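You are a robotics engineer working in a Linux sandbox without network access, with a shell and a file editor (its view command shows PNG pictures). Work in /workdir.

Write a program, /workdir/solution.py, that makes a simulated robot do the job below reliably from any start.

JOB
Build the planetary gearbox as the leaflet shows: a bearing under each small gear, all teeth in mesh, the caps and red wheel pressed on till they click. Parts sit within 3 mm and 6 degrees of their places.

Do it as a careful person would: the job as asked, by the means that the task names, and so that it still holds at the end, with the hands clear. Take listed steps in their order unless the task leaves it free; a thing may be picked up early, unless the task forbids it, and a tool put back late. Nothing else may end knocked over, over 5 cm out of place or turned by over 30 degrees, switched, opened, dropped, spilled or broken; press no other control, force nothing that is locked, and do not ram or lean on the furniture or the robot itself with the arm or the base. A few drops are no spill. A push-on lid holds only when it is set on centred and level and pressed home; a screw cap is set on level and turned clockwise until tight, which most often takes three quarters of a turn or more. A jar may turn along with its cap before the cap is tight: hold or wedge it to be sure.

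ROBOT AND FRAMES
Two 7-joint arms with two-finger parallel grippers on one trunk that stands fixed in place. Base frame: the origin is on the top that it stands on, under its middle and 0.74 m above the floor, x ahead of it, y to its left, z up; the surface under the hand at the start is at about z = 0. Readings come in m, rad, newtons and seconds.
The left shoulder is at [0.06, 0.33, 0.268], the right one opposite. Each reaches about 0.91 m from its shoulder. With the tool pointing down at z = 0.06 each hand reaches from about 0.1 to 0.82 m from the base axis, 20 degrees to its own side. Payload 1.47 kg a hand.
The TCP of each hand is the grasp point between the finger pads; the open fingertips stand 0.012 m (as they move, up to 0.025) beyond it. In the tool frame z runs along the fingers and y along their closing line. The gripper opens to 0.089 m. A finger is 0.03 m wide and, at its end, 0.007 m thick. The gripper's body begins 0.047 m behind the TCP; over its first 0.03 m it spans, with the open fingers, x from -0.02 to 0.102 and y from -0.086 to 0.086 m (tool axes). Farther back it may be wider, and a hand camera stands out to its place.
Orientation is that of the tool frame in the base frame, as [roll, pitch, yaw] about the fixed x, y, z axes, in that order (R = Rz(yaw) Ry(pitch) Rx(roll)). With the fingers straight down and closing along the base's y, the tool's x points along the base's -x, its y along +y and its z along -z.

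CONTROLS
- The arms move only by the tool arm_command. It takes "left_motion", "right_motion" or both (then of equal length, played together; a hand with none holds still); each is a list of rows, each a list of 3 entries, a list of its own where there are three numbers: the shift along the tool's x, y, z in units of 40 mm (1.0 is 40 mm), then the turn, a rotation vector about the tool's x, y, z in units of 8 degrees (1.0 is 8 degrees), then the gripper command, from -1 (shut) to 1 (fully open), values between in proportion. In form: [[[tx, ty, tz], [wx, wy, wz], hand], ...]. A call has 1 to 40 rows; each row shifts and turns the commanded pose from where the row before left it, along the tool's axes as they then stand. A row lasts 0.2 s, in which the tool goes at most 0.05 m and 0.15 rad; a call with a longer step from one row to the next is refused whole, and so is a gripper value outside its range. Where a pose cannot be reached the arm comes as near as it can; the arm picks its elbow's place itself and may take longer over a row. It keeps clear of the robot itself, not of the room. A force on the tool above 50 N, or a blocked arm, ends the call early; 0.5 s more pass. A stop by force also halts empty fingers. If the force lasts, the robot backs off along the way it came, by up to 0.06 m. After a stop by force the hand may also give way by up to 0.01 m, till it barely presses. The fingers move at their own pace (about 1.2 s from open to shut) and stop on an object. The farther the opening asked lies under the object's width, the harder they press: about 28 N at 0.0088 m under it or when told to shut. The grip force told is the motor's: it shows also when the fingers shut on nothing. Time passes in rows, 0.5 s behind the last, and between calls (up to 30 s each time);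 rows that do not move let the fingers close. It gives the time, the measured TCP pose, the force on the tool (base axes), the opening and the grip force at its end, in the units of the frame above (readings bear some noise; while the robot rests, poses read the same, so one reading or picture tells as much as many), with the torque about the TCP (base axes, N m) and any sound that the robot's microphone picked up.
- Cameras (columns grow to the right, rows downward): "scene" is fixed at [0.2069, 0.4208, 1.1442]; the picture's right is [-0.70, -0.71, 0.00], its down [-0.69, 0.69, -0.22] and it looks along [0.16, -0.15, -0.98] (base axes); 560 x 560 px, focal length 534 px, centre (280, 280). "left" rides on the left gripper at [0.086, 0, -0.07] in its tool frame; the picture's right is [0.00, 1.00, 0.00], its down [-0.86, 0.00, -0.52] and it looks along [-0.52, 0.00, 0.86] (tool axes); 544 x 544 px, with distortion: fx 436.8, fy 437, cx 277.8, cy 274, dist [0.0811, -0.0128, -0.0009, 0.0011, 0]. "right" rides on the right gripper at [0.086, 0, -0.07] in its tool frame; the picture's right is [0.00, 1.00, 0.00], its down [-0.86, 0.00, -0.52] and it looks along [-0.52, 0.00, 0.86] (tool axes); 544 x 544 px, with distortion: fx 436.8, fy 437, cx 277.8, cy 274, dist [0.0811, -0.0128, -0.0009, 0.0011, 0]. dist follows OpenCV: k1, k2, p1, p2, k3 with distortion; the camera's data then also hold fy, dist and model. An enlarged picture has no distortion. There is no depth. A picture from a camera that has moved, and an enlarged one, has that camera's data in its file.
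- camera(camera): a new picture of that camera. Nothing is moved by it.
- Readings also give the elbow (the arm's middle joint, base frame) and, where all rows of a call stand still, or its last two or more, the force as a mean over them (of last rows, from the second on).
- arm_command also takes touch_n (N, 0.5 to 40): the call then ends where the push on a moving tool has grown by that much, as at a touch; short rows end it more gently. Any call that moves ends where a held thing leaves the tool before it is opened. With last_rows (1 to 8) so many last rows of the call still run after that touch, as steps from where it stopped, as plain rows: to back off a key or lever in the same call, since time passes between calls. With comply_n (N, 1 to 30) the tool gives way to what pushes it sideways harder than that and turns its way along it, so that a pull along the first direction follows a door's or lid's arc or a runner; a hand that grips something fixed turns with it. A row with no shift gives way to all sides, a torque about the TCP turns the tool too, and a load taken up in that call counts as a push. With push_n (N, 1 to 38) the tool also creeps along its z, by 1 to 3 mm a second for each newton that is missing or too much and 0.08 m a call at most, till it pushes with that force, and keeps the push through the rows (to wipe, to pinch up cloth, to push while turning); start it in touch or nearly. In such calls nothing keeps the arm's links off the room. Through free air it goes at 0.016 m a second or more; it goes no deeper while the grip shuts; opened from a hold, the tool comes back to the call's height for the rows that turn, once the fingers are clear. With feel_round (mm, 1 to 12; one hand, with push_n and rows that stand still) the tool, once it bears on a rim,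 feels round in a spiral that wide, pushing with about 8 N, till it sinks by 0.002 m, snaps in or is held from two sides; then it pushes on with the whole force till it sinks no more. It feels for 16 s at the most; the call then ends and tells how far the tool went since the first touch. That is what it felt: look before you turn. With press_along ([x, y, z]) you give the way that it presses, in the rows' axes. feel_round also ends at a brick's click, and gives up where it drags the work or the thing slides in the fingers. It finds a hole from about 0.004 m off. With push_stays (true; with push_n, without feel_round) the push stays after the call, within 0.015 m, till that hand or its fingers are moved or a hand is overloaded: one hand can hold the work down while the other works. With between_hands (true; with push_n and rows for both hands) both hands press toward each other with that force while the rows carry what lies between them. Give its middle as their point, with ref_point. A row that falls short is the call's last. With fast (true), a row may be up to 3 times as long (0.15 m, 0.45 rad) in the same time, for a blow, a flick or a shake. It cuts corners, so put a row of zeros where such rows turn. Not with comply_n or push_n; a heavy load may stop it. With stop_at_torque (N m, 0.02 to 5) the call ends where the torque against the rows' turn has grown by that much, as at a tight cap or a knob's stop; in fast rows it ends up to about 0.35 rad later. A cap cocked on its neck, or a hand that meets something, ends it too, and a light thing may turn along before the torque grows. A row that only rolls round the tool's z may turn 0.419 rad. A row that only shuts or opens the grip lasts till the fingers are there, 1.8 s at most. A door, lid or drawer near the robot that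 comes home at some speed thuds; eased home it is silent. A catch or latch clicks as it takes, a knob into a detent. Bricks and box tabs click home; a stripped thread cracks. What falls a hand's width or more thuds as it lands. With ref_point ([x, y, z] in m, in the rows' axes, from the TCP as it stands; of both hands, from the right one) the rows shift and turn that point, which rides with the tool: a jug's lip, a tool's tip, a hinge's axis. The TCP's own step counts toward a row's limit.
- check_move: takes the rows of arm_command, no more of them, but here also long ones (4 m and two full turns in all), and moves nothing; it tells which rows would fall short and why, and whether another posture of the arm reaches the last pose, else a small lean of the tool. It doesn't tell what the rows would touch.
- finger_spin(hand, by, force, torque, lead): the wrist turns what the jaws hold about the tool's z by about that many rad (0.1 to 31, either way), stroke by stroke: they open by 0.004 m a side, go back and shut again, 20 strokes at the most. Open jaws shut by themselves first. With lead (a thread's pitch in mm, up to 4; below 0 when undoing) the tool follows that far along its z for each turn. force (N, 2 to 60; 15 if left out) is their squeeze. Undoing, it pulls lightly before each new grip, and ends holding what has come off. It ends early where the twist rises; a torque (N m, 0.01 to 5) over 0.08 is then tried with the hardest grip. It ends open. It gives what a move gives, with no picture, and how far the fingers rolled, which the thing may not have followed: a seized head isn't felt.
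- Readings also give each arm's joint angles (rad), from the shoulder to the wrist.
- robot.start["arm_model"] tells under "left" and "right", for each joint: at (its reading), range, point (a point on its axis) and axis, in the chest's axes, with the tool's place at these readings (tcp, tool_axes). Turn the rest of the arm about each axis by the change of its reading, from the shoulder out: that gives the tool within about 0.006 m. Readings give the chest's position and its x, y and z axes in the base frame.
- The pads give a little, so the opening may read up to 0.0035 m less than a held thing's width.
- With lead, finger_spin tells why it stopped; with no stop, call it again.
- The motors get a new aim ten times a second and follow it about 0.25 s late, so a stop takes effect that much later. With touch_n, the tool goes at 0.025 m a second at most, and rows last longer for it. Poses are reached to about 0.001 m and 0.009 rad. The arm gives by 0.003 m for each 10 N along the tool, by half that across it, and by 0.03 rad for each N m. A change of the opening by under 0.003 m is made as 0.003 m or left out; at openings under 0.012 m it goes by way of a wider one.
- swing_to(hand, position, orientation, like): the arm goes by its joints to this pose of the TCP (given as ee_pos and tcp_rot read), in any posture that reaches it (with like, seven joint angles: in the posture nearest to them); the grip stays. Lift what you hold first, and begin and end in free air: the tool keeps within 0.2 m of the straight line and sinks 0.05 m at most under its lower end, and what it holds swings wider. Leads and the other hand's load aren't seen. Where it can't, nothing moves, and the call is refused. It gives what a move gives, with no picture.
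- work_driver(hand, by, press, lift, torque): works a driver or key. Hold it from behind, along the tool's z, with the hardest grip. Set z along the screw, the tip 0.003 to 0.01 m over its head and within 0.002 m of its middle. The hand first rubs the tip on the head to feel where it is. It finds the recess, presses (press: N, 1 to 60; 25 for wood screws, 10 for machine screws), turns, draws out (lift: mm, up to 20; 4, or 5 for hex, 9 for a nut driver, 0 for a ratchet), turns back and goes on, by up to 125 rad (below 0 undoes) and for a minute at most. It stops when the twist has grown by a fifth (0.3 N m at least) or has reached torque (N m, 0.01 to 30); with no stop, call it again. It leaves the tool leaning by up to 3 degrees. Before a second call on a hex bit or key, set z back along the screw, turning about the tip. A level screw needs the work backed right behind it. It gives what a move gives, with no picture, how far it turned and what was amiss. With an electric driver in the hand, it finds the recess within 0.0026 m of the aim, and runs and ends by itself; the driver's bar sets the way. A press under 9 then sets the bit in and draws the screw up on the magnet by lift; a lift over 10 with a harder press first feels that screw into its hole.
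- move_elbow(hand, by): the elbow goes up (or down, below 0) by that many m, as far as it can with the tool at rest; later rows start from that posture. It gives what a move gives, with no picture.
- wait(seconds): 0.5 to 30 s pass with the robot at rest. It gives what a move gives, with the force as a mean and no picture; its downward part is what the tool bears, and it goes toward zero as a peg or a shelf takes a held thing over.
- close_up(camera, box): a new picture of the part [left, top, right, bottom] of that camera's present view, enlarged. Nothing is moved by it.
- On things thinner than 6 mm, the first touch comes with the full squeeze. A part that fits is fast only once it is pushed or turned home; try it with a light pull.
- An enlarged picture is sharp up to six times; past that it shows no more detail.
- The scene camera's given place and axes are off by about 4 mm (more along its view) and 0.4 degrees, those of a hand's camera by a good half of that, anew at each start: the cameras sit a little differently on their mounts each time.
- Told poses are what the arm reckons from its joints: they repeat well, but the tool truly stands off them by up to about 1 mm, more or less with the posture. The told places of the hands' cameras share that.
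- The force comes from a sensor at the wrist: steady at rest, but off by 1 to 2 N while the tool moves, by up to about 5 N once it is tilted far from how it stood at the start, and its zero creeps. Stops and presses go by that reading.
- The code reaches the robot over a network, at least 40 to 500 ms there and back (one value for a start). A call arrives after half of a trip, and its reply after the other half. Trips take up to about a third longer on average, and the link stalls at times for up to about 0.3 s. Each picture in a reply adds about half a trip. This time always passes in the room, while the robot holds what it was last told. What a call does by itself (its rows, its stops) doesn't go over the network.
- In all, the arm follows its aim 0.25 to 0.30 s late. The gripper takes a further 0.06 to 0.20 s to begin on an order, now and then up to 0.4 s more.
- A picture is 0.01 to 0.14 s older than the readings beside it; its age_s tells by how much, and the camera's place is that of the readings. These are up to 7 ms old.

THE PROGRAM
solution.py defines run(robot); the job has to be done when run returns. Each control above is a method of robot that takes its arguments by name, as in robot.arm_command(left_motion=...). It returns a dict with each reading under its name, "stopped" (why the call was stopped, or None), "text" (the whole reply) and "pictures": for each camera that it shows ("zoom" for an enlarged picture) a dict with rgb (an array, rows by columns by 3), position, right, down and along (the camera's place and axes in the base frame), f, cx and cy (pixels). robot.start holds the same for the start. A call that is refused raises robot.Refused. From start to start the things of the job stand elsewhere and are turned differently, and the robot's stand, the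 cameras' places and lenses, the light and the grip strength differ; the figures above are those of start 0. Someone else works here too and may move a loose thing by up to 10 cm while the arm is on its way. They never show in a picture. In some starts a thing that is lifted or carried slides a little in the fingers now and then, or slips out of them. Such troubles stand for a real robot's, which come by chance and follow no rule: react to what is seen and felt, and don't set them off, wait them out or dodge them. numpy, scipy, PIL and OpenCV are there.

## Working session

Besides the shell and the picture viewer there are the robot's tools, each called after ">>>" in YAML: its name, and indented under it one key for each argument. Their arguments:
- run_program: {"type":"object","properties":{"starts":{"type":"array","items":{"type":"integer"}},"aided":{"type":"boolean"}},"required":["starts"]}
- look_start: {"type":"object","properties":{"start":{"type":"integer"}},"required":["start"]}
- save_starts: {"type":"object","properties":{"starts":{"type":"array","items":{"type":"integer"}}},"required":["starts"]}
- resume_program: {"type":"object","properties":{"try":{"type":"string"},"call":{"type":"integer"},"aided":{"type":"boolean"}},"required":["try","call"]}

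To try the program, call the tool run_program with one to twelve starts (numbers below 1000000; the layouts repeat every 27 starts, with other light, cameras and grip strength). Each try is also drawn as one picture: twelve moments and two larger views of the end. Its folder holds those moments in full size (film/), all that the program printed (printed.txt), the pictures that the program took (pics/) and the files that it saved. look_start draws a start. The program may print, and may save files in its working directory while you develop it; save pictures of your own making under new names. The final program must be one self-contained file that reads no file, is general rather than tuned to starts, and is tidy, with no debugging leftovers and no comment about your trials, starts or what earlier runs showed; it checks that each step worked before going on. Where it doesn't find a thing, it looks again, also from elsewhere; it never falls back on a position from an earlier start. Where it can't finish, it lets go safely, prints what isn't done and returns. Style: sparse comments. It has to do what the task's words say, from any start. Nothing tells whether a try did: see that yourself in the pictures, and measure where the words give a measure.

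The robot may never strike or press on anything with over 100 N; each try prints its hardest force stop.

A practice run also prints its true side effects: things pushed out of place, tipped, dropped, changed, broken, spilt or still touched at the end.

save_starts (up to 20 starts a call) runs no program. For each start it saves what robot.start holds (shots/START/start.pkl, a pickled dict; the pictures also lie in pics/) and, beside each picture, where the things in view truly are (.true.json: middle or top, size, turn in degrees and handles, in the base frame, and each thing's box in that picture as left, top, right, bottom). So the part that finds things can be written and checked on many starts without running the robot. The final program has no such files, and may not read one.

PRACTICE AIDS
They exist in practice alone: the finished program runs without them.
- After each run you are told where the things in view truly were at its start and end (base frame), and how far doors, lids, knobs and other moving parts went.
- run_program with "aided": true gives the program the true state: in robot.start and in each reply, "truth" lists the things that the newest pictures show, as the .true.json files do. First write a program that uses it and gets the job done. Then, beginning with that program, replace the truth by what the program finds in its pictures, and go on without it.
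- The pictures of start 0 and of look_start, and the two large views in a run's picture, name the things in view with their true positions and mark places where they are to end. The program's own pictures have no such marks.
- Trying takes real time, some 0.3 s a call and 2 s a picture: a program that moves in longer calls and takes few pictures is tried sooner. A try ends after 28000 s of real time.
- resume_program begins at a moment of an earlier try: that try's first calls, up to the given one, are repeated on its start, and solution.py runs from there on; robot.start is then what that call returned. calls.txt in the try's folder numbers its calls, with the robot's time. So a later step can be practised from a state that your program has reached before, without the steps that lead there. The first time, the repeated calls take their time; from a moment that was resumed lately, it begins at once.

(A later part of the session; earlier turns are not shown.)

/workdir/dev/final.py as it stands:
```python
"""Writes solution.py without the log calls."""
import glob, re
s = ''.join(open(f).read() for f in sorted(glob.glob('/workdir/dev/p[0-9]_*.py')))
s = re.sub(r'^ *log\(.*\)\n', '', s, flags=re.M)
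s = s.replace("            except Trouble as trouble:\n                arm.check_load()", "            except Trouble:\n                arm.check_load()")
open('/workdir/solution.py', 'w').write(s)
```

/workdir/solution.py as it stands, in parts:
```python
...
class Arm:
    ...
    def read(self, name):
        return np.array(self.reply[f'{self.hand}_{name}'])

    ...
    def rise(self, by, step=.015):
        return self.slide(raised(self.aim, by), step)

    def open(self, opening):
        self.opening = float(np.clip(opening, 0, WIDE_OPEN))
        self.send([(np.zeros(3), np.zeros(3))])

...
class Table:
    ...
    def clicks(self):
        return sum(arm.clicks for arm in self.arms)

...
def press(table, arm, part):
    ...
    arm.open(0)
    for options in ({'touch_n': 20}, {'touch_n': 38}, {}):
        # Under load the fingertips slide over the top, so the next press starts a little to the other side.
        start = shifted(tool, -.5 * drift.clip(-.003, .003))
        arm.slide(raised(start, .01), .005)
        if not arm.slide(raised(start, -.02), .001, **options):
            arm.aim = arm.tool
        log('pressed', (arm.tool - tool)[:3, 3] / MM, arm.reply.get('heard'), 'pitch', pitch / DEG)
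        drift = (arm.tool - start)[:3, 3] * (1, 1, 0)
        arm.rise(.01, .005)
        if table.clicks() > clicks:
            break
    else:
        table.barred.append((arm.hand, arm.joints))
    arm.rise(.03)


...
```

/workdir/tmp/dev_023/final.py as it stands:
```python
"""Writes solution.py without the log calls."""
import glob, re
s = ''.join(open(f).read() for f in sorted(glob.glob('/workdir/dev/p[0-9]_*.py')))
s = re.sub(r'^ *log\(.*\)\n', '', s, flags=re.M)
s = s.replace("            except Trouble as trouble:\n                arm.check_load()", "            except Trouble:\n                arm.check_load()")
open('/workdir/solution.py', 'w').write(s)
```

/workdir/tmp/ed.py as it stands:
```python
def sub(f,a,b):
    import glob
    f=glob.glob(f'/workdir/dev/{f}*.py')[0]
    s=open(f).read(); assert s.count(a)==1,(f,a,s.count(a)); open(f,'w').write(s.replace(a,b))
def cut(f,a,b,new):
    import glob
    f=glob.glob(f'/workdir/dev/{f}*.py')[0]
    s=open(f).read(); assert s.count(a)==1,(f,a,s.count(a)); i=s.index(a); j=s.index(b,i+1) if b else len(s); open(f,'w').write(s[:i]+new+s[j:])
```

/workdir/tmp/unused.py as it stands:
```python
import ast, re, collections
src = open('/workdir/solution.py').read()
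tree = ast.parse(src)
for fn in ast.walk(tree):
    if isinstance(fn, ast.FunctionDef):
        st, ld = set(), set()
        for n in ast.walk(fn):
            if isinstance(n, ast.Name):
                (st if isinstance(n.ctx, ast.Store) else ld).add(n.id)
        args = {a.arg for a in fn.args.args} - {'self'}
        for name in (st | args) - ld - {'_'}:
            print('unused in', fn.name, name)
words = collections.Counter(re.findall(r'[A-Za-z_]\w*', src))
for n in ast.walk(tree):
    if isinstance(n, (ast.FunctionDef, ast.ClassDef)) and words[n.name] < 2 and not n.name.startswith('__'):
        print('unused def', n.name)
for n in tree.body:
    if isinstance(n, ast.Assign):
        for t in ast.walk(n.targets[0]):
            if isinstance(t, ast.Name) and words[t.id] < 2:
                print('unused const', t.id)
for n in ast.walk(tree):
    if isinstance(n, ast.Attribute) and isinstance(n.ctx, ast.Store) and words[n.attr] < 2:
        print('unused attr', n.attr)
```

```bash
cd /workdir; cat dev/p7*.py
```

```text
# ---------------------------------------------------------------- knowing the table and moving over it

CELL = .02
CELLS = np.arange(-.64, .22, CELL), span(.74, CELL)
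SAFE_HEIGHT = .062
STATION_STEP = 20 * DEG


class Table:
    """What is known to lie on the table, and the arms' ways between it."""

    def __init__(self, robot):
        self.robot = robot
        self.arms = [Arm(robot, hand) for hand in HANDS]
        self.loose, self.built, self.base = [], [], None
        self.wood, self.barred = {}, []
        self.dropped, self.lost_at = None, None
        self.random = np.random.default_rng(0)
        views = [View(robot.start['pictures'][name]) for name in ('scene', *HANDS)]
        support = self.lay_out(views)
        for attempt in range(4):
            if support[1:].sum() > 4:
                break
            foot = (self.room.gap_to_leaflet(self.cells) < .06) & (self.room.local(self.cells)[:, 0] < 0)
            arm, tool, _ = sorted(self.outlooks, key=lambda o: -(o[2][0] & foot).sum())[3 * attempt]
            with contextlib.suppress(Trouble):
                self.travel(arm, tool)
            views.append(arm.look())
            support = self.lay_out(views)

    def lay_out(self, views):
        """The leaflet leans before the wall, so it tells where the table and the wall are."""
        leaflet, support = find_leaflet(views)
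        self.room = Room(leaflet, {arm.hand: arm.chain for arm in self.arms})
        self.cells = apply(leaflet, grid(*CELLS, [0]))
        self.bare = np.zeros(len(self.cells), bool)
        self.unseen = np.tile(self.room.on_table(self.cells), (2, 1))
        self.stations = {arm.hand: self.plan_stations(arm) for arm in self.arms}
        self.shoulders = {arm.hand: self.plan_shoulders(arm) for arm in self.arms}
        self.outlooks = self.plan_outlooks()
        return support

    def holder(self):
        return next((arm for arm in self.arms if arm.load), None)

    def clicks(self):
        return sum(arm.clicks for arm in self.arms)

    def clock(self):
        return max(arm.reply['clock'] for arm in self.arms)

    def other(self, arm):
        return self.arms[arm is self.arms[0]]

    def arms_for(self, thing):
        """The arms, the better placed one first."""
        return sorted(self.arms, key=lambda a: abs(apart(a.chain.shoulder, thing.middle) - .42) - .1 * a.calibrated)

    def things(self, but=None):
        return [t for t in [self.base, *self.built, *self.loose] if t is not None and t is not but]

    def move_base(self, T):
        for thing in self.built:
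            thing.pose = T @ inverse(self.base.pose) @ thing.pose
        self.base.pose = T

    # ------------------------------------------------------------ ways

    def gaps(self, arm, q, body, things, other=None):
        """For each posture the gaps to the room and to the things, and the height of the hand's lowest point."""
        gripper, links = carried(arm.chain.forward(q)[0], body), arm.chain.balls(q)
        room = self.room.gap(arm.hand, links, gripper)
        # The other arm counts as it stands or, if it is still to make way, by its shoulder turned aside.
        choices = self.shoulders[self.other(arm).hand] if other is None else [other.balls()]
        balls = np.concatenate([links, gripper], 1)
        room = np.minimum(room, np.max([gap_to_balls(balls, choice) for choice in choices], 0) + .005)
        for count, (hand, posture) in enumerate(self.barred, 1):
            inside = 1 - distance(q, posture) / (.15 * count ** .5)
            room = np.where((hand == arm.hand) & (inside > 0), np.minimum(room, -.006 - .014 * inside), room)
        return room, gap_to_things(gripper, things), (gripper[..., 2] - gripper[..., 3]).min(1)

    def plan_stations(self, arm):
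        """Postures in the open, to pass through and to wait in."""
        places = ((.21, .22), (.27, .14), (.27, .3), (.38, .16), (.38, .32), (.52, .16), (.52, .3), (.64, .2))
        q, fine = arm.chain.solve([arm.chain.around(*place, azimuth, turn) for place in places
                                   for azimuth in span(2.8, STATION_STEP) for turn in span(2.4, 1.2)])
        gripper = carried(arm.chain.forward(q)[0], arm.body())
        return q[fine & (self.room.gap(arm.hand, arm.chain.balls(q), gripper) > .02)]

    def outward(self, arm):
        """How many steps each station is turned away from the robot's middle."""
        side = arm.chain.signs[0] * np.sign(arm.chain.shoulder[1])
        return np.rint(self.stations[arm.hand][:, 0] * side / STATION_STEP)

    def cut_off(self, arm, q):
        """Which postures lie beyond a sector without stations, through which the arm can hardly swing."""
        steps = np.unique(np.rint(self.stations[arm.hand][:, 0] / STATION_STEP))
        sectors = steps - np.arange(len(steps))
        return sectors[abs(steps - q[:, :1] / STATION_STEP).argmin(1)] != sectors[abs(steps).argmin()]

    def plan_shoulders(self, arm):
        """Where the shoulder's bulge is with the arm ahead, and turned as far outward as the room lets it."""
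        steps = self.outward(arm)
        last = next(i for i in itertools.count() if i + 1 not in steps)
        return arm.chain.balls(self.stations[arm.hand][[abs(steps - i).argmin() for i in (0, last)]])[:, :1]

    def route(self, arm, goal, other=None):
        """The postures to swing through on the way to the goal posture."""
        ends, things, body = np.array([arm.joints, goal]), self.things(), arm.body()

        def gap(q):
            room, near, low = self.gaps(arm, q, body, things, other)
            return np.min([room, near + .005, low - SAFE_HEIGHT + .02], 0)

        # A way may be as tight as its ends are, but only close to them.
        tight = gap(ends).clip(-.02) - .003
        roomy = lambda q: gap(q) > (tight + .03 * distance(q[:, None], ends)).min(1).clip(None, .02)
        free = lambda a, b: roomy(between([a, b], .06)[1:]).all()
        if free(*ends):
            return ends
        steps = [(*shift, height) for shift in grid(span(.07, .07), span(.07, .07)) for height in (.02, .12)]
        q, fine = arm.chain.solve([shifted(T, step) for T in arm.chain.forward(ends)[0] for step in steps])
        nearby = (ends + self.random.normal(size=(100, 2, 7)) * (.25, .2, 0, .2, .4, .3, .6)).reshape(-1, 7)
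        nodes = np.vstack([q[fine], nearby[arm.chain.comfortable(nearby)], self.stations[arm.hand]])
        way = find_way(np.vstack([ends, nodes[roomy(nodes)]]), free)
        if way is None:
            raise Trouble(f'the {arm.hand} arm finds no free way')
        return way

    def go(self, arm, way):
        """Swings in short legs, which keep to the way. A refused leg is halved till the refused posture is known."""
        legs = [q for a, b in zip(way, way[1:]) for q in np.linspace(a, b, int(abs(b - a)[0] / 1.1) + 2)[1:]]
        refusals = 0
        while legs:
            try:
                arrived = arm.swing(legs[0])
                arm.check_load()
                if not arrived:
                    self.barred.append((arm.hand, arm.joints + .1 * unit(legs[0] - arm.joints)))
                    raise Trouble(f'the {arm.hand} arm was stopped on its way')
                legs.pop(0)
            except self.robot.Refused:
                log('REFUSED', arm.hand, arm.joints, legs[0], self.other(arm).joints)
                refusals += 1
                if distance(arm.joints, legs[0]) < .1 or refusals > 4:
                    self.barred.append((arm.hand, legs[0]))
                    raise Trouble(f'the {arm.hand} arm would meet the robot')
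                legs.insert(0, (arm.joints + legs[0]) / 2)

    def park(self, arm, swept):
        """Takes the arm as well clear of the swept balls as it can get, unless it is so already."""
        def crowding(q):
            gaps = np.array([gap_to_balls(balls[:, None], swept) for balls in arm.balls(q)])
            return np.log(np.exp(-gaps / .025).sum(1))

        now = crowding(arm.joints[None])[0]
        if now < -2.5:
            return
        q = self.stations[arm.hand][self.outward(arm) > -5]
        if arm.load:
            q = q[self.room.on_table(arm.chain.forward(q)[0][:, :3, 3], -.05)]
        crowded = crowding(q)
        q, crowded = q[crowded < now - .3], crowded[crowded < now - .3]
        q = q[np.argsort(crowded.clip(-6) + .3 * distance(q, arm.joints))]
        for _ in range(4):
            if len(q):
                with contextlib.suppress(Trouble):
                    return self.go(arm, self.route(arm, q[0], self.other(arm)))
                q = q[abs(q[:, 0] - q[0, 0]) > .5]

    def travel(self, arm, tool):
        """Takes the hand to a pose in free air, with the other arm out of its way."""
        (goal,), (fine,) = arm.chain.solve([tool])
        if not fine:
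            raise Trouble(f'the {arm.hand} arm cannot reach there')
        other = self.other(arm)
        for attempt in range(3):
            try:
                way = self.route(arm, goal) if attempt < 2 else [goal, goal]
                self.park(other, arm.balls(between(way, .2)).reshape(-1, 4))
                if self.gaps(arm, goal[None], arm.body(), [], other)[0] < -.02:
                    raise Trouble(f'the {other.hand} arm is in the way')
                return self.go(arm, self.route(arm, goal, other))
            except Trouble as trouble:
                log('travel:', trouble)
                arm.check_load()
                if attempt == 2 or self.gaps(arm, goal[None], arm.body(), [])[0] < -.012:
                    self.barred.append((arm.hand, goal))
                    raise
                self.park(arm, np.array([[*other.chain.shoulder, .55]]))

    # ------------------------------------------------------------ looking about

    def clear_part(self, arm, view):
        """The pixels that show the table top or what stands on it."""
        coarse = view.size // 6
        points = view.drop((grid(np.arange(coarse[0]), np.arange(coarse[1])) + .5) * view.size / coarse)
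        balls = np.vstack([carried(arm.tool, arm.body()[::2]), self.other(arm).balls()]) + (0, 0, 0, .004)
        balls = balls[norm(balls[:, :3] - view.eye) > .06]
        clear = self.room.on_table(points, .15 if self.dropped else 0) & (norm(points - view.eye) < .7)
        clear[clear] = self.room.in_sight(view.eye, points[clear], balls)
        return cv2.resize(clear.reshape(coarse).T.astype(np.uint8), view.size, interpolation=cv2.INTER_NEAREST) > 0

    def observe(self, arm):
        """Takes a wide picture and brings what is known of the table up to date."""
        view = arm.look()
        clear, colours = self.clear_part(arm, view), log_colours(view.rgb, 1)
        wood = wood_colour(colours[clear])
        if wood is not None:
            self.wood[arm.hand] = wood
        masks = colour_masks(colours - self.wood.get(arm.hand, (.25, -.35, 5.2)))
        pixels = view.project(self.cells)
        visible = view.inside(pixels) & view.lookup(clear, pixels)
        self.unseen &= ~covered(visible)
        self.bare[visible] = view.lookup(cv2.blur(masks['wood'].astype(np.float32), (9, 9)), pixels[visible]) > .9
        empty = masks['wood'] & clear
        for thing in list(self.loose):
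            outline = silhouette(view, thing.kind, thing.pose) > 0
            if outline.any() and view.inside(view.project(thing.middle)) and empty[outline].mean() > .75:
                self.loose.remove(thing)
        for thing in self.built:
            drawn = cv2.dilate(silhouette(view, thing.kind, thing.pose), np.ones((9, 9), np.uint8))
            masks[KINDS[thing.kind].colour] &= drawn == 0
        self.note(spot_things(view, masks, clear, self.poses_of, self.dropped))
        return view

    def on_base(self, point, margin=0.):
        return bool(self.base and abs(apply(inverse(self.base.pose), point)[:2]).max() < .075 + margin)

    def poses_of(self, kind, place):
        """The likely and the unlikely poses of a thing seen there; one that was measured likely lies as it did."""
        likely, unlikely = resting_poses(kind, kind == self.dropped, self.on_base(place, .03))
        known = [t.pose for t in self.loose if t.kind == kind and t.measured and apart(t.middle, place) < t.size + .005]
        return (known[:1], likely + unlikely) if known else (likely, unlikely)

    def note(self, spotted):
        """A spotted thing is the nearest known one of its kind that is not yet accounted for, or else a new one."""
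        def nearest(thing, among):
            pairs = [(apart(t.middle, thing.middle) - t.shape.radius, t) for t in among if t.kind == thing.kind]
            return min(pairs, key=lambda pair: pair[0], default=(1, None))

        seen = []
        for thing in sorted(spotted, key=lambda t: nearest(t, self.loose)[0]):
            fallen = thing.kind == self.dropped
            if thing.kind == 'base':
                self.base = self.base or thing
            elif (fallen or not self.on_base(thing.middle)) and nearest(thing, seen)[0] > .008:
                gap, twin = nearest(thing, [t for t in self.loose if t not in seen])
                if gap > (.03 if fallen else .01):
                    self.loose.append(twin := replace(thing, unsure=fallen))
                elif thing.doubt < 1.5 * twin.doubt:
                    twin.measured &= np.allclose(twin.pose[2], thing.pose[2])
                    twin.pose, twin.doubt, twin.others = thing.pose, thing.doubt, thing.others
                seen.append(twin)

    def plan_outlooks(self):
        """Poses to look over the table from, with the cells that each would cover."""
        found = []
        for arm in self.arms:
            tools = [arm.chain.around(*place, azimuth, turn, pitch * DEG)
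                     for azimuth in span(150, 15) * DEG for place in ((.24, .26), (.38, .3), (.52, .3), (.63, .24))
                     for turn, pitch in ((0, 20), (1.5, 0), (-1.5, 0), (2.6, 0), (-2.6, 0))]
            q, fine = arm.chain.solve(tools)
            fine &= self.gaps(arm, q, arm.body(), [])[0] > .05
            for tool in itertools.compress(tools, fine):
                view = arm.sight(tool)
                pixels = view.project(self.cells)
                visible = view.inside(pixels) & (pixels[:, 1] < .68 * view.size[1]) & self.room.on_table(self.cells)
                visible[visible] = self.room.in_sight(view.eye, self.cells[visible], POLE[:0])
                found.append((arm, tool, covered(visible)))
        return found

    def missing(self, wanted):
        known = [t.kind for t in self.things() if t not in self.built]
        return [kind for kind, count in wanted.items() if known.count(kind) < count]

    def search(self, wanted, near=None, looks=60):
        """Looks over the table till as many loose things of each kind are known as wanted."""
        outlooks, fresh = list(self.outlooks), False
        centre = apply(self.room.leaflet, (-.2, 0, 0)) if near is None else near
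        worth = 1 / (1 + (apart(self.cells, centre) / (.5 if near is None else .12)) ** 4) + .002
        if near is not None:
            self.unseen[:] = self.room.on_table(self.cells)
        for _ in range(min(looks, len(outlooks))):
            if not self.missing(wanted):
                break
            sizes = sorted({int(kind in LARGE) for kind in self.missing(wanted)})
            gains = np.array([(cover & self.unseen)[sizes].sum(0) @ worth for _, _, cover in outlooks])
            if not gains.any():
                if fresh:
                    break
                self.unseen[:], fresh = self.room.on_table(self.cells), True
                continue
            effort = [1 + .3 * apart(tool[:3, 3], arm.aim[:3, 3]) for arm, tool, _ in outlooks]
            arm, tool, _ = outlooks.pop(np.argmax(gains / effort))
            with contextlib.suppress(Trouble):
                self.travel(arm, tool)
                self.observe(arm)


def inner_cells(chosen, margin):
    """The cells round which all within the margin are chosen."""
    size = 2 * int(np.ceil(margin / CELL)) + 1
    disc = cv2.getStructuringElement(cv2.MORPH_ELLIPSE, (size, size))
    return cv2.erode(chosen.reshape(len(CELLS[0]), -1).astype(np.uint8), disc).ravel() > 0


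def covered(visible):
    """The cells on which a small thing, and a large one, would show whole."""
    return np.array([inner_cells(visible, margin) for margin in (.015, .075)])


def distance(a, b):
    """How far apart two postures are; the wrist's joints move less of the arm."""
    return norm((a - b) * [1, 1, 1, .7, .4, .4, .3])


def between(postures, step):
    return np.vstack([np.linspace(a, b, int(distance(a, b) / step) + 2) for a, b in zip(postures, postures[1:])])


def find_way(nodes, free):
    """From the first node to the second by free legs, which are tested only as they come into question."""
    lengths = distance(nodes[:, None], nodes)
    near = lengths <= np.percentile(lengths, 3, axis=1).clip(.65)
    before, queue = {}, [(0, 0, 0, 0)]
    while 1 not in before:
        if not queue:
            return None
        _, gone, i, parent = heapq.heappop(queue)
        if i not in before and (i == 0 or free(nodes[parent], nodes[i])):
            before[i] = parent
            for j in np.flatnonzero(near[i] | near[:, i]):
                heapq.heappush(queue, (gone + lengths[i, j] + 2 * lengths[j, 1], gone + lengths[i, j], j, i))
    way = [1]
    while way[-1] != 0:
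        earlier = [before[way[-1]]]
        while earlier[-1] != 0:
            earlier.append(before[earlier[-1]])
        way.append(next((i for i in earlier[:0:-1] if free(nodes[i], nodes[way[-1]])), earlier[0]))
    return nodes[way[::-1]]
```

```bash
cd /workdir; cp -r dev tmp/dev_030; python - <<'E'
exec(open('tmp/ed.py').read())
sub('p9', """        drift = (arm.tool - start)[:3, 3] * (1, 1, 0)
        arm.rise(.01, .005)
        if table.clicks() > clicks:
            break
""", """        drift, clicked = (arm.tool - start)[:3, 3] * (1, 1, 0), table.clicks() > clicks
        arm.rise(.01, .005)
        if clicked:
            break
""")
E
python dev/final.py; python -m py_compile solution.py; python tmp/unused.py; awk 'length>120' solution.py; wc -l solution.py; grep -n "log(\|open(\|print(" solution.py | grep -v "arm.open\|self.open\|def open\|np.log"; sed -n 1,510p solution.py
```

```text
unused def run
2156 solution.py
2151:        print('The gearbox is built.')
2153:        print(f'Stopped, as {trouble}. Not done:', ', '.join(step.kind for step in STEPS[done:]))
"""Builds the planetary gearbox: bearings, sun, planets, ring, spacers, cover, caps, drive wheel."""
import contextlib
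import copy
import heapq
import itertools
from dataclasses import dataclass, replace

import cv2
import numpy as np
from scipy.optimize import least_squares
from scipy.spatial.transform import Rotation

MM = 1e-3
DEG = np.pi / 180
UP = np.array([0., 0., 1.])
HANDS = ('left', 'right')


class Trouble(Exception):
    """A step went wrong in a way that another attempt may mend."""


# ---------------------------------------------------------------- poses

def pose(at=(0, 0, 0), turn=(0, 0, 0)):
    T = np.eye(4)
    T[:3, :3] = Rotation.from_rotvec(turn).as_matrix()
    T[:3, 3] = at
    return T


def flat(x, y, z=0., yaw=0.):
    return pose((x, y, z), (0, 0, yaw))


def inverse(T):
    U = np.eye(4)
    U[:3, :3] = T[:3, :3].T
    U[:3, 3] = -T[:3, 3] @ T[:3, :3]
    return U


def apply(T, points):
    return np.asarray(points) @ T[:3, :3].T + T[:3, 3]


def shifted(T, by):
    return pose(by) @ T


def raised(T, by):
    return shifted(T, by * UP)


def turned(T, turn, about=None):
    about = T[:3, 3] if about is None else about
    return pose(about, turn) @ shifted(T, -np.asarray(about))


def turn_of(R):
    return Rotation.from_matrix(R[..., :3, :3]).as_rotvec()


def yaw_of(T):
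    return np.arctan2(T[1, 0], T[0, 0])


def level(T, z=0.):
    return flat(*T[:2, 3], z, yaw_of(T))


def lean_of(T):
    return np.arccos(np.clip(T[2, 2], -1, 1))


def wrap(angle, period=2 * np.pi):
    return (angle + period / 2) % period - period / 2


def norm(v):
    return np.linalg.norm(v, axis=-1)


def unit(v):
    return v / np.maximum(norm(v), 1e-12)[..., None]


def heading(angle):
    angle = np.asarray(angle, float)
    return np.stack([np.cos(angle), np.sin(angle), 0 * angle], -1)


def apart(a, b):
    return norm(np.asarray(a)[..., :2] - np.asarray(b)[..., :2])


def grid(*axes):
    return np.stack(np.meshgrid(*axes, indexing='ij'), -1).reshape(-1, len(axes))


def span(half, step):
    n = int(round(half / step))
    return np.arange(-n, n + 1) * step


# ---------------------------------------------------------------- the parts

PIN_ANGLES = np.array([90, 210, 330]) * DEG
PINS = np.vstack([np.zeros(3), 36 * MM * heading(PIN_ANGLES)])
POSTS = 60 * MM * np.array([[1, 1, 0], [-1, 1, 0], [-1, -1, 0], [1, -1, 0]])
GEAR_PITCH, RING_PITCH = 30 * DEG, 10 * DEG


def rim(r, z, at=(0, 0, 0), count=48):
    """Edge points of a circle (mm), each with its tangent."""
    a = (np.arange(count) + .5) * 2 * np.pi / count
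    return np.hstack([(r * heading(a) + z * UP) * MM + at, heading(a + np.pi / 2)])


def stroke(a, b, count):
    a, b = np.array(a) * MM, np.array(b) * MM
    s = (np.arange(count)[:, None] + .5) / count
    return np.hstack([a + s * (b - a), np.tile(unit(b - a), (count, 1))])


def around(edges, times):
    """The edges and their mirror images, repeated round the axis."""
    edges = np.vstack([edges, edges * [1, -1, 1, 1, -1, 1]])
    turns = [flat(0, 0, 0, 2 * np.pi * i / times)[:3, :3] for i in range(times)]
    return np.vstack([(edges.reshape(-1, 3) @ R.T).reshape(-1, 6) for R in turns])


def chain(corners, z, count):
    return np.vstack([stroke((*a, z), (*b, z), count) for a, b in zip(corners, corners[1:])])


def drum(r, low, high, at=(0, 0, 0), bore=0.):
    return [at[0], at[1], r * MM, low * MM, high * MM, bore * MM]


@dataclass
class Shape:
    """Edges to fit, drums that hide them, and the drums whose sides show as lines."""
    edges: np.ndarray
    drums: np.ndarray
    sides: np.ndarray

    @property
    def radius(self):
        return (norm(self.drums[:, :2]) + self.drums[:, 2]).max()

    @property
    def height(self):
        return self.drums[:, 4].max()


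def shape(edges, drums, sides=()):
    drums = np.array(drums)
    return Shape(np.vstack(edges), drums, drums[list(sides)])


def gear_teeth(z=14):
    return around(chain([(14.2, 1.87), (15.6, 2.1), (17, 2.08), (18.3, 1.65), (19.2, 1.21)], z, 2), 12)


def gear_drums(bore):
    teeth = [drum(2.1, 0, 14, r * MM * heading(a)) for a in np.arange(12) * GEAR_PITCH for r in (15.5, 18.3)]
    return [drum(14.2, 0, 14, bore=bore)] + teeth


def base_shape():
    border = np.vstack([stroke((75, 0, 11), (75, 62, 11), 10), stroke((74, 0, 12), (74, 62, 12), 3)])
    edges, studs = [around(border, 4)], []
    for p in PINS:
        edges += [rim(2.8, 26.8, p, 16), rim(3.8, 25.4, p, 16), rim(5.4, 13.9, p, 16)]
        studs.append(drum(3.8, 14, 25.4, p))
    for p in POSTS:
        edges += [rim(3, 60, p, 24), rim(4, 58.6, p, 24)]
        studs.append(drum(4, 12, 58.6, p))
    plate = [drum(17, 0, 11, p * MM) for p in grid(span(58, 19.3), span(58, 19.3))]
    return shape(edges, studs + plate, range(8))


def cover_shape():
    diagonal = heading(45 * DEG)
    spokes = [stroke(a * diagonal + (4.3, -4.3, 8), b * diagonal + (4.3, -4.3, 8), n)
              for a, b, n in ((15, 28, 3), (43, 74, 8))]
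    circles = [rim(41.05, 8, count=80), rim(30.9, 8, count=64), rim(14.1, 8, count=32)]
    circles += [rim(10.05, 8, p, 24) for p in POSTS]
    circles = np.vstack(circles)
    circles = circles[(abs(abs(circles[:, 0]) - abs(circles[:, 1])) > 9.5 * MM) | (norm(circles[:, :2]) > 85 * MM)]
    holes = [rim(6.6, 8, count=32)] + [rim(4.43, 8, p, 24) for p in POSTS]
    drums = [drum(41, 0, 8, bore=31), drum(14, 0, 8, bore=6.6)] + [drum(10, 0, 8, p, 4.4) for p in POSTS]
    drums += [drum(6.2, 0, 8, r * MM * unit(p)) for p in POSTS for r in np.arange(18, 74, 6)]
    return shape([circles, around(np.vstack(spokes), 4), *holes], drums)


def ring_shape():
    flanks = np.vstack([stroke((52.87, 1.23, 15.8), (57.22, 3.64, 15.8), 3),
                        stroke((57.22, 3.9, 15.8), (57.15, 4.7, 15.8), 1)])
    teeth = [drum(2, 0, 16, 54.6 * MM * heading(a)) for a in np.arange(36) * RING_PITCH]
    return shape([rim(66, 15.8, count=140), rim(66, 0, count=70), around(flanks, 36)],
                 [drum(66, 0, 16, bore=57.3)] + teeth)


def wheel_shape():
    a = np.arange(129) * np.pi / 64
    outline = list((16.4 + .58 * np.cos(16 * a))[:, None] * heading(a)[:, :2])
    return shape([chain(outline, 18, 1), chain(outline, 0, 1)], [drum(16.5, 0, 18)])


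SHAPES = {
    'base': base_shape(),
    'bearing': shape([rim(10.98, 6.6), rim(10.56, 7), rim(9.42, 7), rim(5.69, 7), rim(4.36, 7), rim(3.95, 6.6),
                      rim(10.98, .4)], [drum(11, 0, 6.8, bore=4)]),
    'sun': shape([gear_teeth(), rim(10.22, 25), rim(11.44, 23.8), rim(11.44, 14), rim(4.8, 50), rim(5.99, 48.2),
                  rim(5.99, 25)],
                 [drum(11.47, 14, 24), drum(6, 24, 48.4), drum(4.8, 48, 50)] + gear_drums(0), (0, 1)),
    'planet': shape([gear_teeth(), rim(11.08, 25), rim(11.46, 24.5), rim(11.46, 14), rim(5.43, 25), rim(4.94, 24.4)],
                    [drum(11.47, 14, 24.8, bore=4.9)] + gear_drums(4.9), (0,)),
    'ring': ring_shape(),
    'spacer': shape([rim(7.59, 29), rim(7.98, 28.53), rim(7.98, .3), rim(5.35, 29), rim(4.34, 27.93)],
                    [drum(7.98, .3, 28.6, bore=4.4), drum(7.5, 0, 29, bore=5.4)], (0,)),
    'cover': cover_shape(),
    'cap': shape([rim(8.95, .52), rim(7.5, 14.5)],
                 [drum(8.95, .5, 12, bore=4.2), drum(8.45, 0, 1, bore=5.25), drum(7.45, 10, 14.5), drum(4, 10, 16)],
                 (0,)),
    'wheel': wheel_shape(),
    'mug': shape([rim(42, 95)], [drum(44, 0, 95)]),
}


GEAR_UNDERSIDE = [gear_teeth(0), rim(12.1, 0), rim(11.2, .9),
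                  around(stroke((19.2, 1.21, 1), (19.2, 1.21, 13), 4), 12)]
UNDERSIDES = {
    'sun': GEAR_UNDERSIDE,
    'planet': GEAR_UNDERSIDE,
    'bearing': [rim(r, 0) for r in (10.56, 9.42, 5.69, 4.36)],
    'spacer': [rim(7.59, 0), rim(5.35, 0), rim(4.34, 1.07)],
    'cap': [rim(8.45, 0), rim(5.25, 0), rim(4.2, 1.05)],
}
WHEEL_HOLE = shape([rim(7.2, 0), rim(6.2, 1)], [drum(16.5, 1, 18, bore=6.2), drum(16.5, 0, 1, bore=7.2)])


@dataclass
class Kind:
    """pitch: the turn after which it looks the same. width and tips: how wide and how far down it is gripped."""
    count: int
    colour: str
    pitch: float = 0.
    width: float = 0.
    tips: float = 0.


KINDS = {
    'base': Kind(1, 'grey', 90 * DEG),
    'bearing': Kind(4, 'red', 0, .022, .001),
    'sun': Kind(1, 'yellow', GEAR_PITCH, .023, .0157),
    'planet': Kind(3, 'blue', GEAR_PITCH, .023, .0157),
    'ring': Kind(1, 'orange', RING_PITCH, .0155, .005),
    'spacer': Kind(4, 'black', 0, .016, .010),
    'cover': Kind(1, 'white', 90 * DEG, .082, .0005),
    'cap': Kind(4, 'green', 0, .018, .0025),
    'wheel': Kind(1, 'red', 22.5 * DEG, .034, .003),
    'mug': Kind(0, 'green'),
}
GEARS, PRESSED, LARGE = ('sun', 'planet'), ('cap', 'wheel'), ('base', 'ring', 'cover')
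REVERSIBLE = ('bearing', 'spacer')
FALLEN_LEANS = {'bearing': [90], 'sun': [112], 'planet': [90, 130, 180], 'spacer': [90], 'cap': [90, 120, 180],
                'wheel': [90, 180]}
RACK_HEIGHT, REST_HEIGHT = 12 * MM, 8 * MM
TIPPED = 25 * DEG


@dataclass(eq=False)
class Thing:
    """doubt: the size of a pixel (m) in the picture that placed it.
    others: further poses that would look much the same.
    unsure: it may have fallen, and has not been looked at closely since.
    """
    kind: str
    pose: np.ndarray
    doubt: float = 0.
    others: tuple = ()
    measured: bool = False
    unsure: bool = False

    @property
    def tipped(self):
        return lean_of(self.pose) > TIPPED

    @property
    def shape(self):
        form = SHAPES[self.kind]
        return replace(form, edges=np.vstack([form.edges, *UNDERSIDES.get(self.kind, ())])) if self.tipped else form

    @property
    def middle(self):
        return apply(self.pose, self.shape.height / 2 * UP)

    @property
    def upended(self):
        return turned(self.pose, np.pi * self.pose[:3, 0], self.middle)

    @property
    def size(self):
        return np.hypot(self.shape.radius, self.shape.height / 2)

    @property
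    def bottom(self):
        x, y, r, low, high, _ = self.shape.drums.T
        return min((apply(self.pose, np.c_[x, y, z])[:, 2] - r * np.sin(lean_of(self.pose))).min() for z in (low, high))


# ---------------------------------------------------------------- the robot's shape and reach

WIDE_OPEN = .0889
MAST = np.array([drum(50, 0, 40), drum(42, 40, 85)] + [drum(34, 80, 105, (x, 0)) for x in span(.056, .028)])
POLE = np.array([[-.01 - .25 * h, 0, .1 + h, .026] for h in np.arange(0, .72, .03)] + [[-.17, 0, .88, .13]])


def tip_reach(gap):
    """How far the fingertips stand beyond the TCP."""
    return np.sqrt(.055 ** 2 - (gap / 2 - .009) ** 2) - .0297


def tool_at(tips, yaw, pitch=0., gap=0.):
    """The tool's pose with its fingertips' middle at tips and its camera side toward yaw."""
    return pose(tips, yaw * UP) @ pose(turn=(np.pi, 0, 0)) @ pose(turn=(0, pitch, 0)) @ pose(-tip_reach(gap) * UP)


def finger_boxes(gap):
    tip, y = tip_reach(gap), gap / 2
    return np.array([[(-.016, y, tip - .06), (.016, y + .015, tip)], [(-.016, -y - .015, tip - .06), (.016, -y, tip)]])


def gripper_balls(gap):
    """Rows of x, y, z, radius in the tool frame."""
    tip, y = tip_reach(gap), gap / 2
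    across = span(.012, .004)
    finger = [(x, y + .0035, tip - h, .0036) for x in across for h in (.0036, .008)]
    finger += [(x, y + .007, tip - h, .0074) for x in span(.009, .0045) for h in np.arange(.015, .05, .007)]
    knuckle = np.array([0, .061 + .36 * (gap - .02), -.045 - .36 * (gap - .02), .011])
    finger += list(np.linspace((0, y + .01, tip - .05, .014), knuckle - (0, .008, 0, 0), 5))
    body = [(0, y, z, r) for y in (.012, .03) for z, r in ((-.073, .031), (-.1, .034), (-.135, .038))]
    half = np.array(finger + body)
    rest = [(.093, 0, -.084, .023), (.068, 0, -.105, .011), (.05, 0, -.117, .011), (-.042, 0, -.094, .022),
            (-.042, 0, -.112, .022), (0, 0, -.175, .05)]
    return np.vstack([half, half * [1, -1, 1, 1], rest])


GRIPPER_HULL = [(0, 0, -.02, .06), (0, 0, -.1, .075), (.085, 0, -.085, .035), (0, 0, -.175, .05)]


def shape_balls(form):
    """Small balls on the outside of a shape."""
    rims = [rim(max(r / MM - 2, .1), z / MM, (x, y, 0), max(int(r / MM), 1))[:, :3]
            for x, y, r, low, high, _ in form.drums for z in (low + .002, high - .002)]
    points = np.vstack(rims)
    return np.c_[points, np.full(len(points), .002)]


def carried(T, balls):
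    """The balls at each of the poses T."""
    at = balls[:, :3] @ np.swapaxes(T[..., :3, :3], -1, -2) + T[..., None, :3, 3]
    return np.concatenate([at, np.broadcast_to(balls[:, 3:], at.shape[:-1] + (1,))], -1)


class Chain:
    """One arm's kinematics, for many postures at once."""

    def __init__(self, start, hand):
        model = start['arm_model'][hand]
        chest = pose(start['chest position'])
        chest[:3, :3] = np.transpose(start['chest axes'])
        self.zero, self.limits = np.array(model['at']), np.array(model['range'])
        self.points, self.axes = apply(chest, model['point']), unit(np.array(model['axis']) @ chest[:3, :3].T)
        self.tool = chest @ pose(model['tcp'], turn_of(np.transpose(model['tool_axes'])))
        self.signs = np.where(np.arange(7) % 2, 1, np.sign(self.axes[0, 2]))
        self.shoulder = self.points[0]

    def forward(self, q):
        """Tool poses, and each joint's point and axis."""
        T = np.tile(np.eye(4), (len(q), 1, 1))
        points, axes = [], []
        for point, axis, angle in zip(self.points, self.axes, (q - self.zero).T):
            points.append(T[:, :3, :3] @ point + T[:, :3, 3])
            axes.append(T[:, :3, :3] @ axis)
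            joint = np.tile(np.eye(4), (len(q), 1, 1))
            joint[:, :3, :3] = Rotation.from_rotvec(angle[:, None] * axis).as_matrix()
            joint[:, :3, 3] = point - joint[:, :3, :3] @ point
            T = T @ joint
        return T @ self.tool, np.stack(points, 1), np.stack(axes, 1)

    def solve(self, tools):
        """Elbow-up postures for the tool poses, and which of them are comfortably within range."""
        tools = np.asarray(tools)
        out = tools[:, :3, 3] - .247 * tools[:, :3, 2] - self.shoulder
        azimuth = np.arctan2(out[:, 1], out[:, 0])
        q = np.tile([0, 0, 0, 2.1, 0, 1.2, 0], (len(tools), 1))
        q[:, 0], q[:, 6] = azimuth, wrap(azimuth - np.arctan2(tools[:, 1, 0], tools[:, 0, 0]))
        q *= self.signs
        for _ in range(18):
            T, points, axes = self.forward(q)
            error = np.c_[tools[:, :3, 3] - T[:, :3, 3], turn_of(tools[:, :3, :3] @ np.swapaxes(T[:, :3, :3], 1, 2))]
            J = np.concatenate([np.cross(axes, T[:, None, :3, 3] - points), axes], -1)
            J[:, 2] = 0
            step = (J @ np.linalg.solve(np.swapaxes(J, 1, 2) @ J + 2e-5 * np.eye(6), error[..., None]))[..., 0]
            q += step / np.maximum(abs(step).max(1, keepdims=True) / .4, 1)
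        q[:, 6] = wrap(q[:, 6])
        return q, (norm(error) < 3e-4) & self.comfortable(q)

    def comfortable(self, q):
        room = np.minimum(q - self.limits[:, 0], self.limits[:, 1] - q)
        return (room > [.1, .1, 0, .015, .1, .1, .2]).all(1) & (q[:, 3] > .62) & (q[:, 5] > .25)

    def balls(self, q):
        """Balls that cover the links, from the shoulder's bulge to the wrist."""
        _, p, a = self.forward(q)
        foot = lambda point, i: p[:, i] + a[:, i] * ((point - p[:, i]) * a[:, i]).sum(-1, keepdims=True)
        corners = [p[:, 1], p[:, 2], p[:, 3], foot(p[:, 3], 4), p[:, 5], foot(p[:, 5], 6), p[:, 6],
                   p[:, 1] + .06 * self.signs[0] * a[:, 1]]
        links = ((0, 7, 1, .095), (0, 1, 5, .075), (1, 2, 1, .085), (2, 3, 1, .07), (3, 4, 7, .06), (4, 5, 2, .055),
                 (5, 6, 2, .047))
        return np.stack([np.c_[corners[i] + s * (corners[j] - corners[i]), np.full(len(q), r)]
                         for i, j, n, r in links for s in np.arange(1, n + 1) / n], 1)

    def around(self, radius, height, azimuth, turn, pitch=0.):
        """A tool pose by its place round the shoulder; turn is that of the camera's side from outward."""
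        return tool_at(self.shoulder * (1, 1, 0) + radius * heading(azimuth) + height * UP, azimuth + turn, pitch)

    def column(self):
        return np.array([drum(66, 0, 14, self.shoulder), drum(53, 0, 200, self.shoulder),
                         drum(75, 170, 330, self.shoulder), drum(26, 0, 55, self.shoulder - (.085, 0, 0))])


def gap_to_drums(balls, drums):
    """For each pose, the least distance of its balls to the drums."""
    r = apart(balls[..., None, :], drums)
    side = np.maximum(r - drums[:, 2], np.where(drums[:, 5] > 0, drums[:, 5] - r, -1))
    rise = np.maximum(balls[..., 2:3] - drums[:, 4], drums[:, 3] - balls[..., 2:3])
    distance = np.hypot(side.clip(0), rise.clip(0)) + np.maximum(side, rise).clip(None, 0)
    return (distance.min(-1) - balls[..., 3]).min(-1)


def gap_to_balls(balls, others):
    return (norm(balls[..., None, :3] - others[:, :3]) - others[:, 3] - balls[..., 3:]).min((-1, -2))


def gap_to_things(balls, things):
    least = np.full(len(balls), 1.)
    for thing in things:
        near = norm(balls[..., :3] - thing.middle) - balls[..., 3] < thing.size + .03
        poses, which = near.any(1), near.any(0)
        if poses.any():
            local = balls[poses][:, which]
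            local = np.concatenate([apply(inverse(thing.pose), local[..., :3]), local[..., 3:]], -1)
            least[poses] = np.minimum(least[poses], gap_to_drums(local, thing.shape.drums))
    return least


LEAFLET_LEAN = 60 * DEG


class Room:
    """What stands fixed. The leaflet's frame has x toward the wall and shelf behind it, and y to its left."""

    def __init__(self, leaflet, chains):
        self.leaflet, self.chains = leaflet, chains
        self.drums = np.vstack([MAST] + [c.column() for c in chains.values()])

    def local(self, points):
        return apply(inverse(self.leaflet), points)

    def gap_to_leaflet(self, points):
        x, y, z = np.moveaxis(self.local(points), -1, 0)
        before = z * np.cos(LEAFLET_LEAN) - x * np.sin(LEAFLET_LEAN)
        out = np.stack([abs(y) - .215, before - .004, z - .265, x - .21], -1)
        return norm(out.clip(0)) + out.max(-1).clip(None, 0)

    def gap(self, hand, links, gripper):
        links = links[:, 1:]
        balls = np.concatenate([links, gripper], 1)
        x, y, z = np.moveaxis(self.local(balls[..., :3]), -1, 0)
        walls = np.min([.27 - .12 * abs(y) - x, 1.02 - abs(y), np.maximum(-.05 - x, .74 - z)], 0)
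        fixed = np.minimum(self.gap_to_leaflet(balls[..., :3]), walls) - balls[..., 3]
        others = np.vstack([MAST] + [c.column() for h, c in self.chains.items() if h != hand])
        robot = np.min([gap_to_drums(links[:, :-4], others), gap_to_drums(balls[:, links.shape[1] - 4:], self.drums),
                        gap_to_balls(balls, POLE)], 0)
        return np.min([fixed.min(1), robot + .003, (links[..., 2] - links[..., 3]).min(1)], 0)

    def on_table(self, points, margin=0.):
        x, y, _ = np.moveaxis(self.local(points), -1, 0)
        return (x > -.62 - margin) & (x < .2) & (abs(y) < .72 + margin)

    def in_sight(self, eye, points, balls):
        """Which points no leaflet, column, mast or link (balls) hides from the eye."""
        balls = np.vstack([balls, POLE])
        way = eye - points
        share = np.clip(((balls[:, :3] - points[:, None]) * way[:, None]).sum(-1) / (way * way).sum(-1)[:, None], 0, 1)
        free = (norm(points[:, None] + share[..., None] * way[:, None] - balls[:, :3]) > balls[:, 3]).all(1)
        steps = np.minimum(np.arange(0, .28, .02)[:, None, None] / way[:, 2:], 1)
        free &= (self.gap_to_leaflet(points + steps * way) > .006).all(0)
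        return free & ~behind_drums(points + MM * UP, eye, self.drums)


# ---------------------------------------------------------------- pictures

class View:
    """A picture with its camera; mount corrects the told place of a hand camera."""
```

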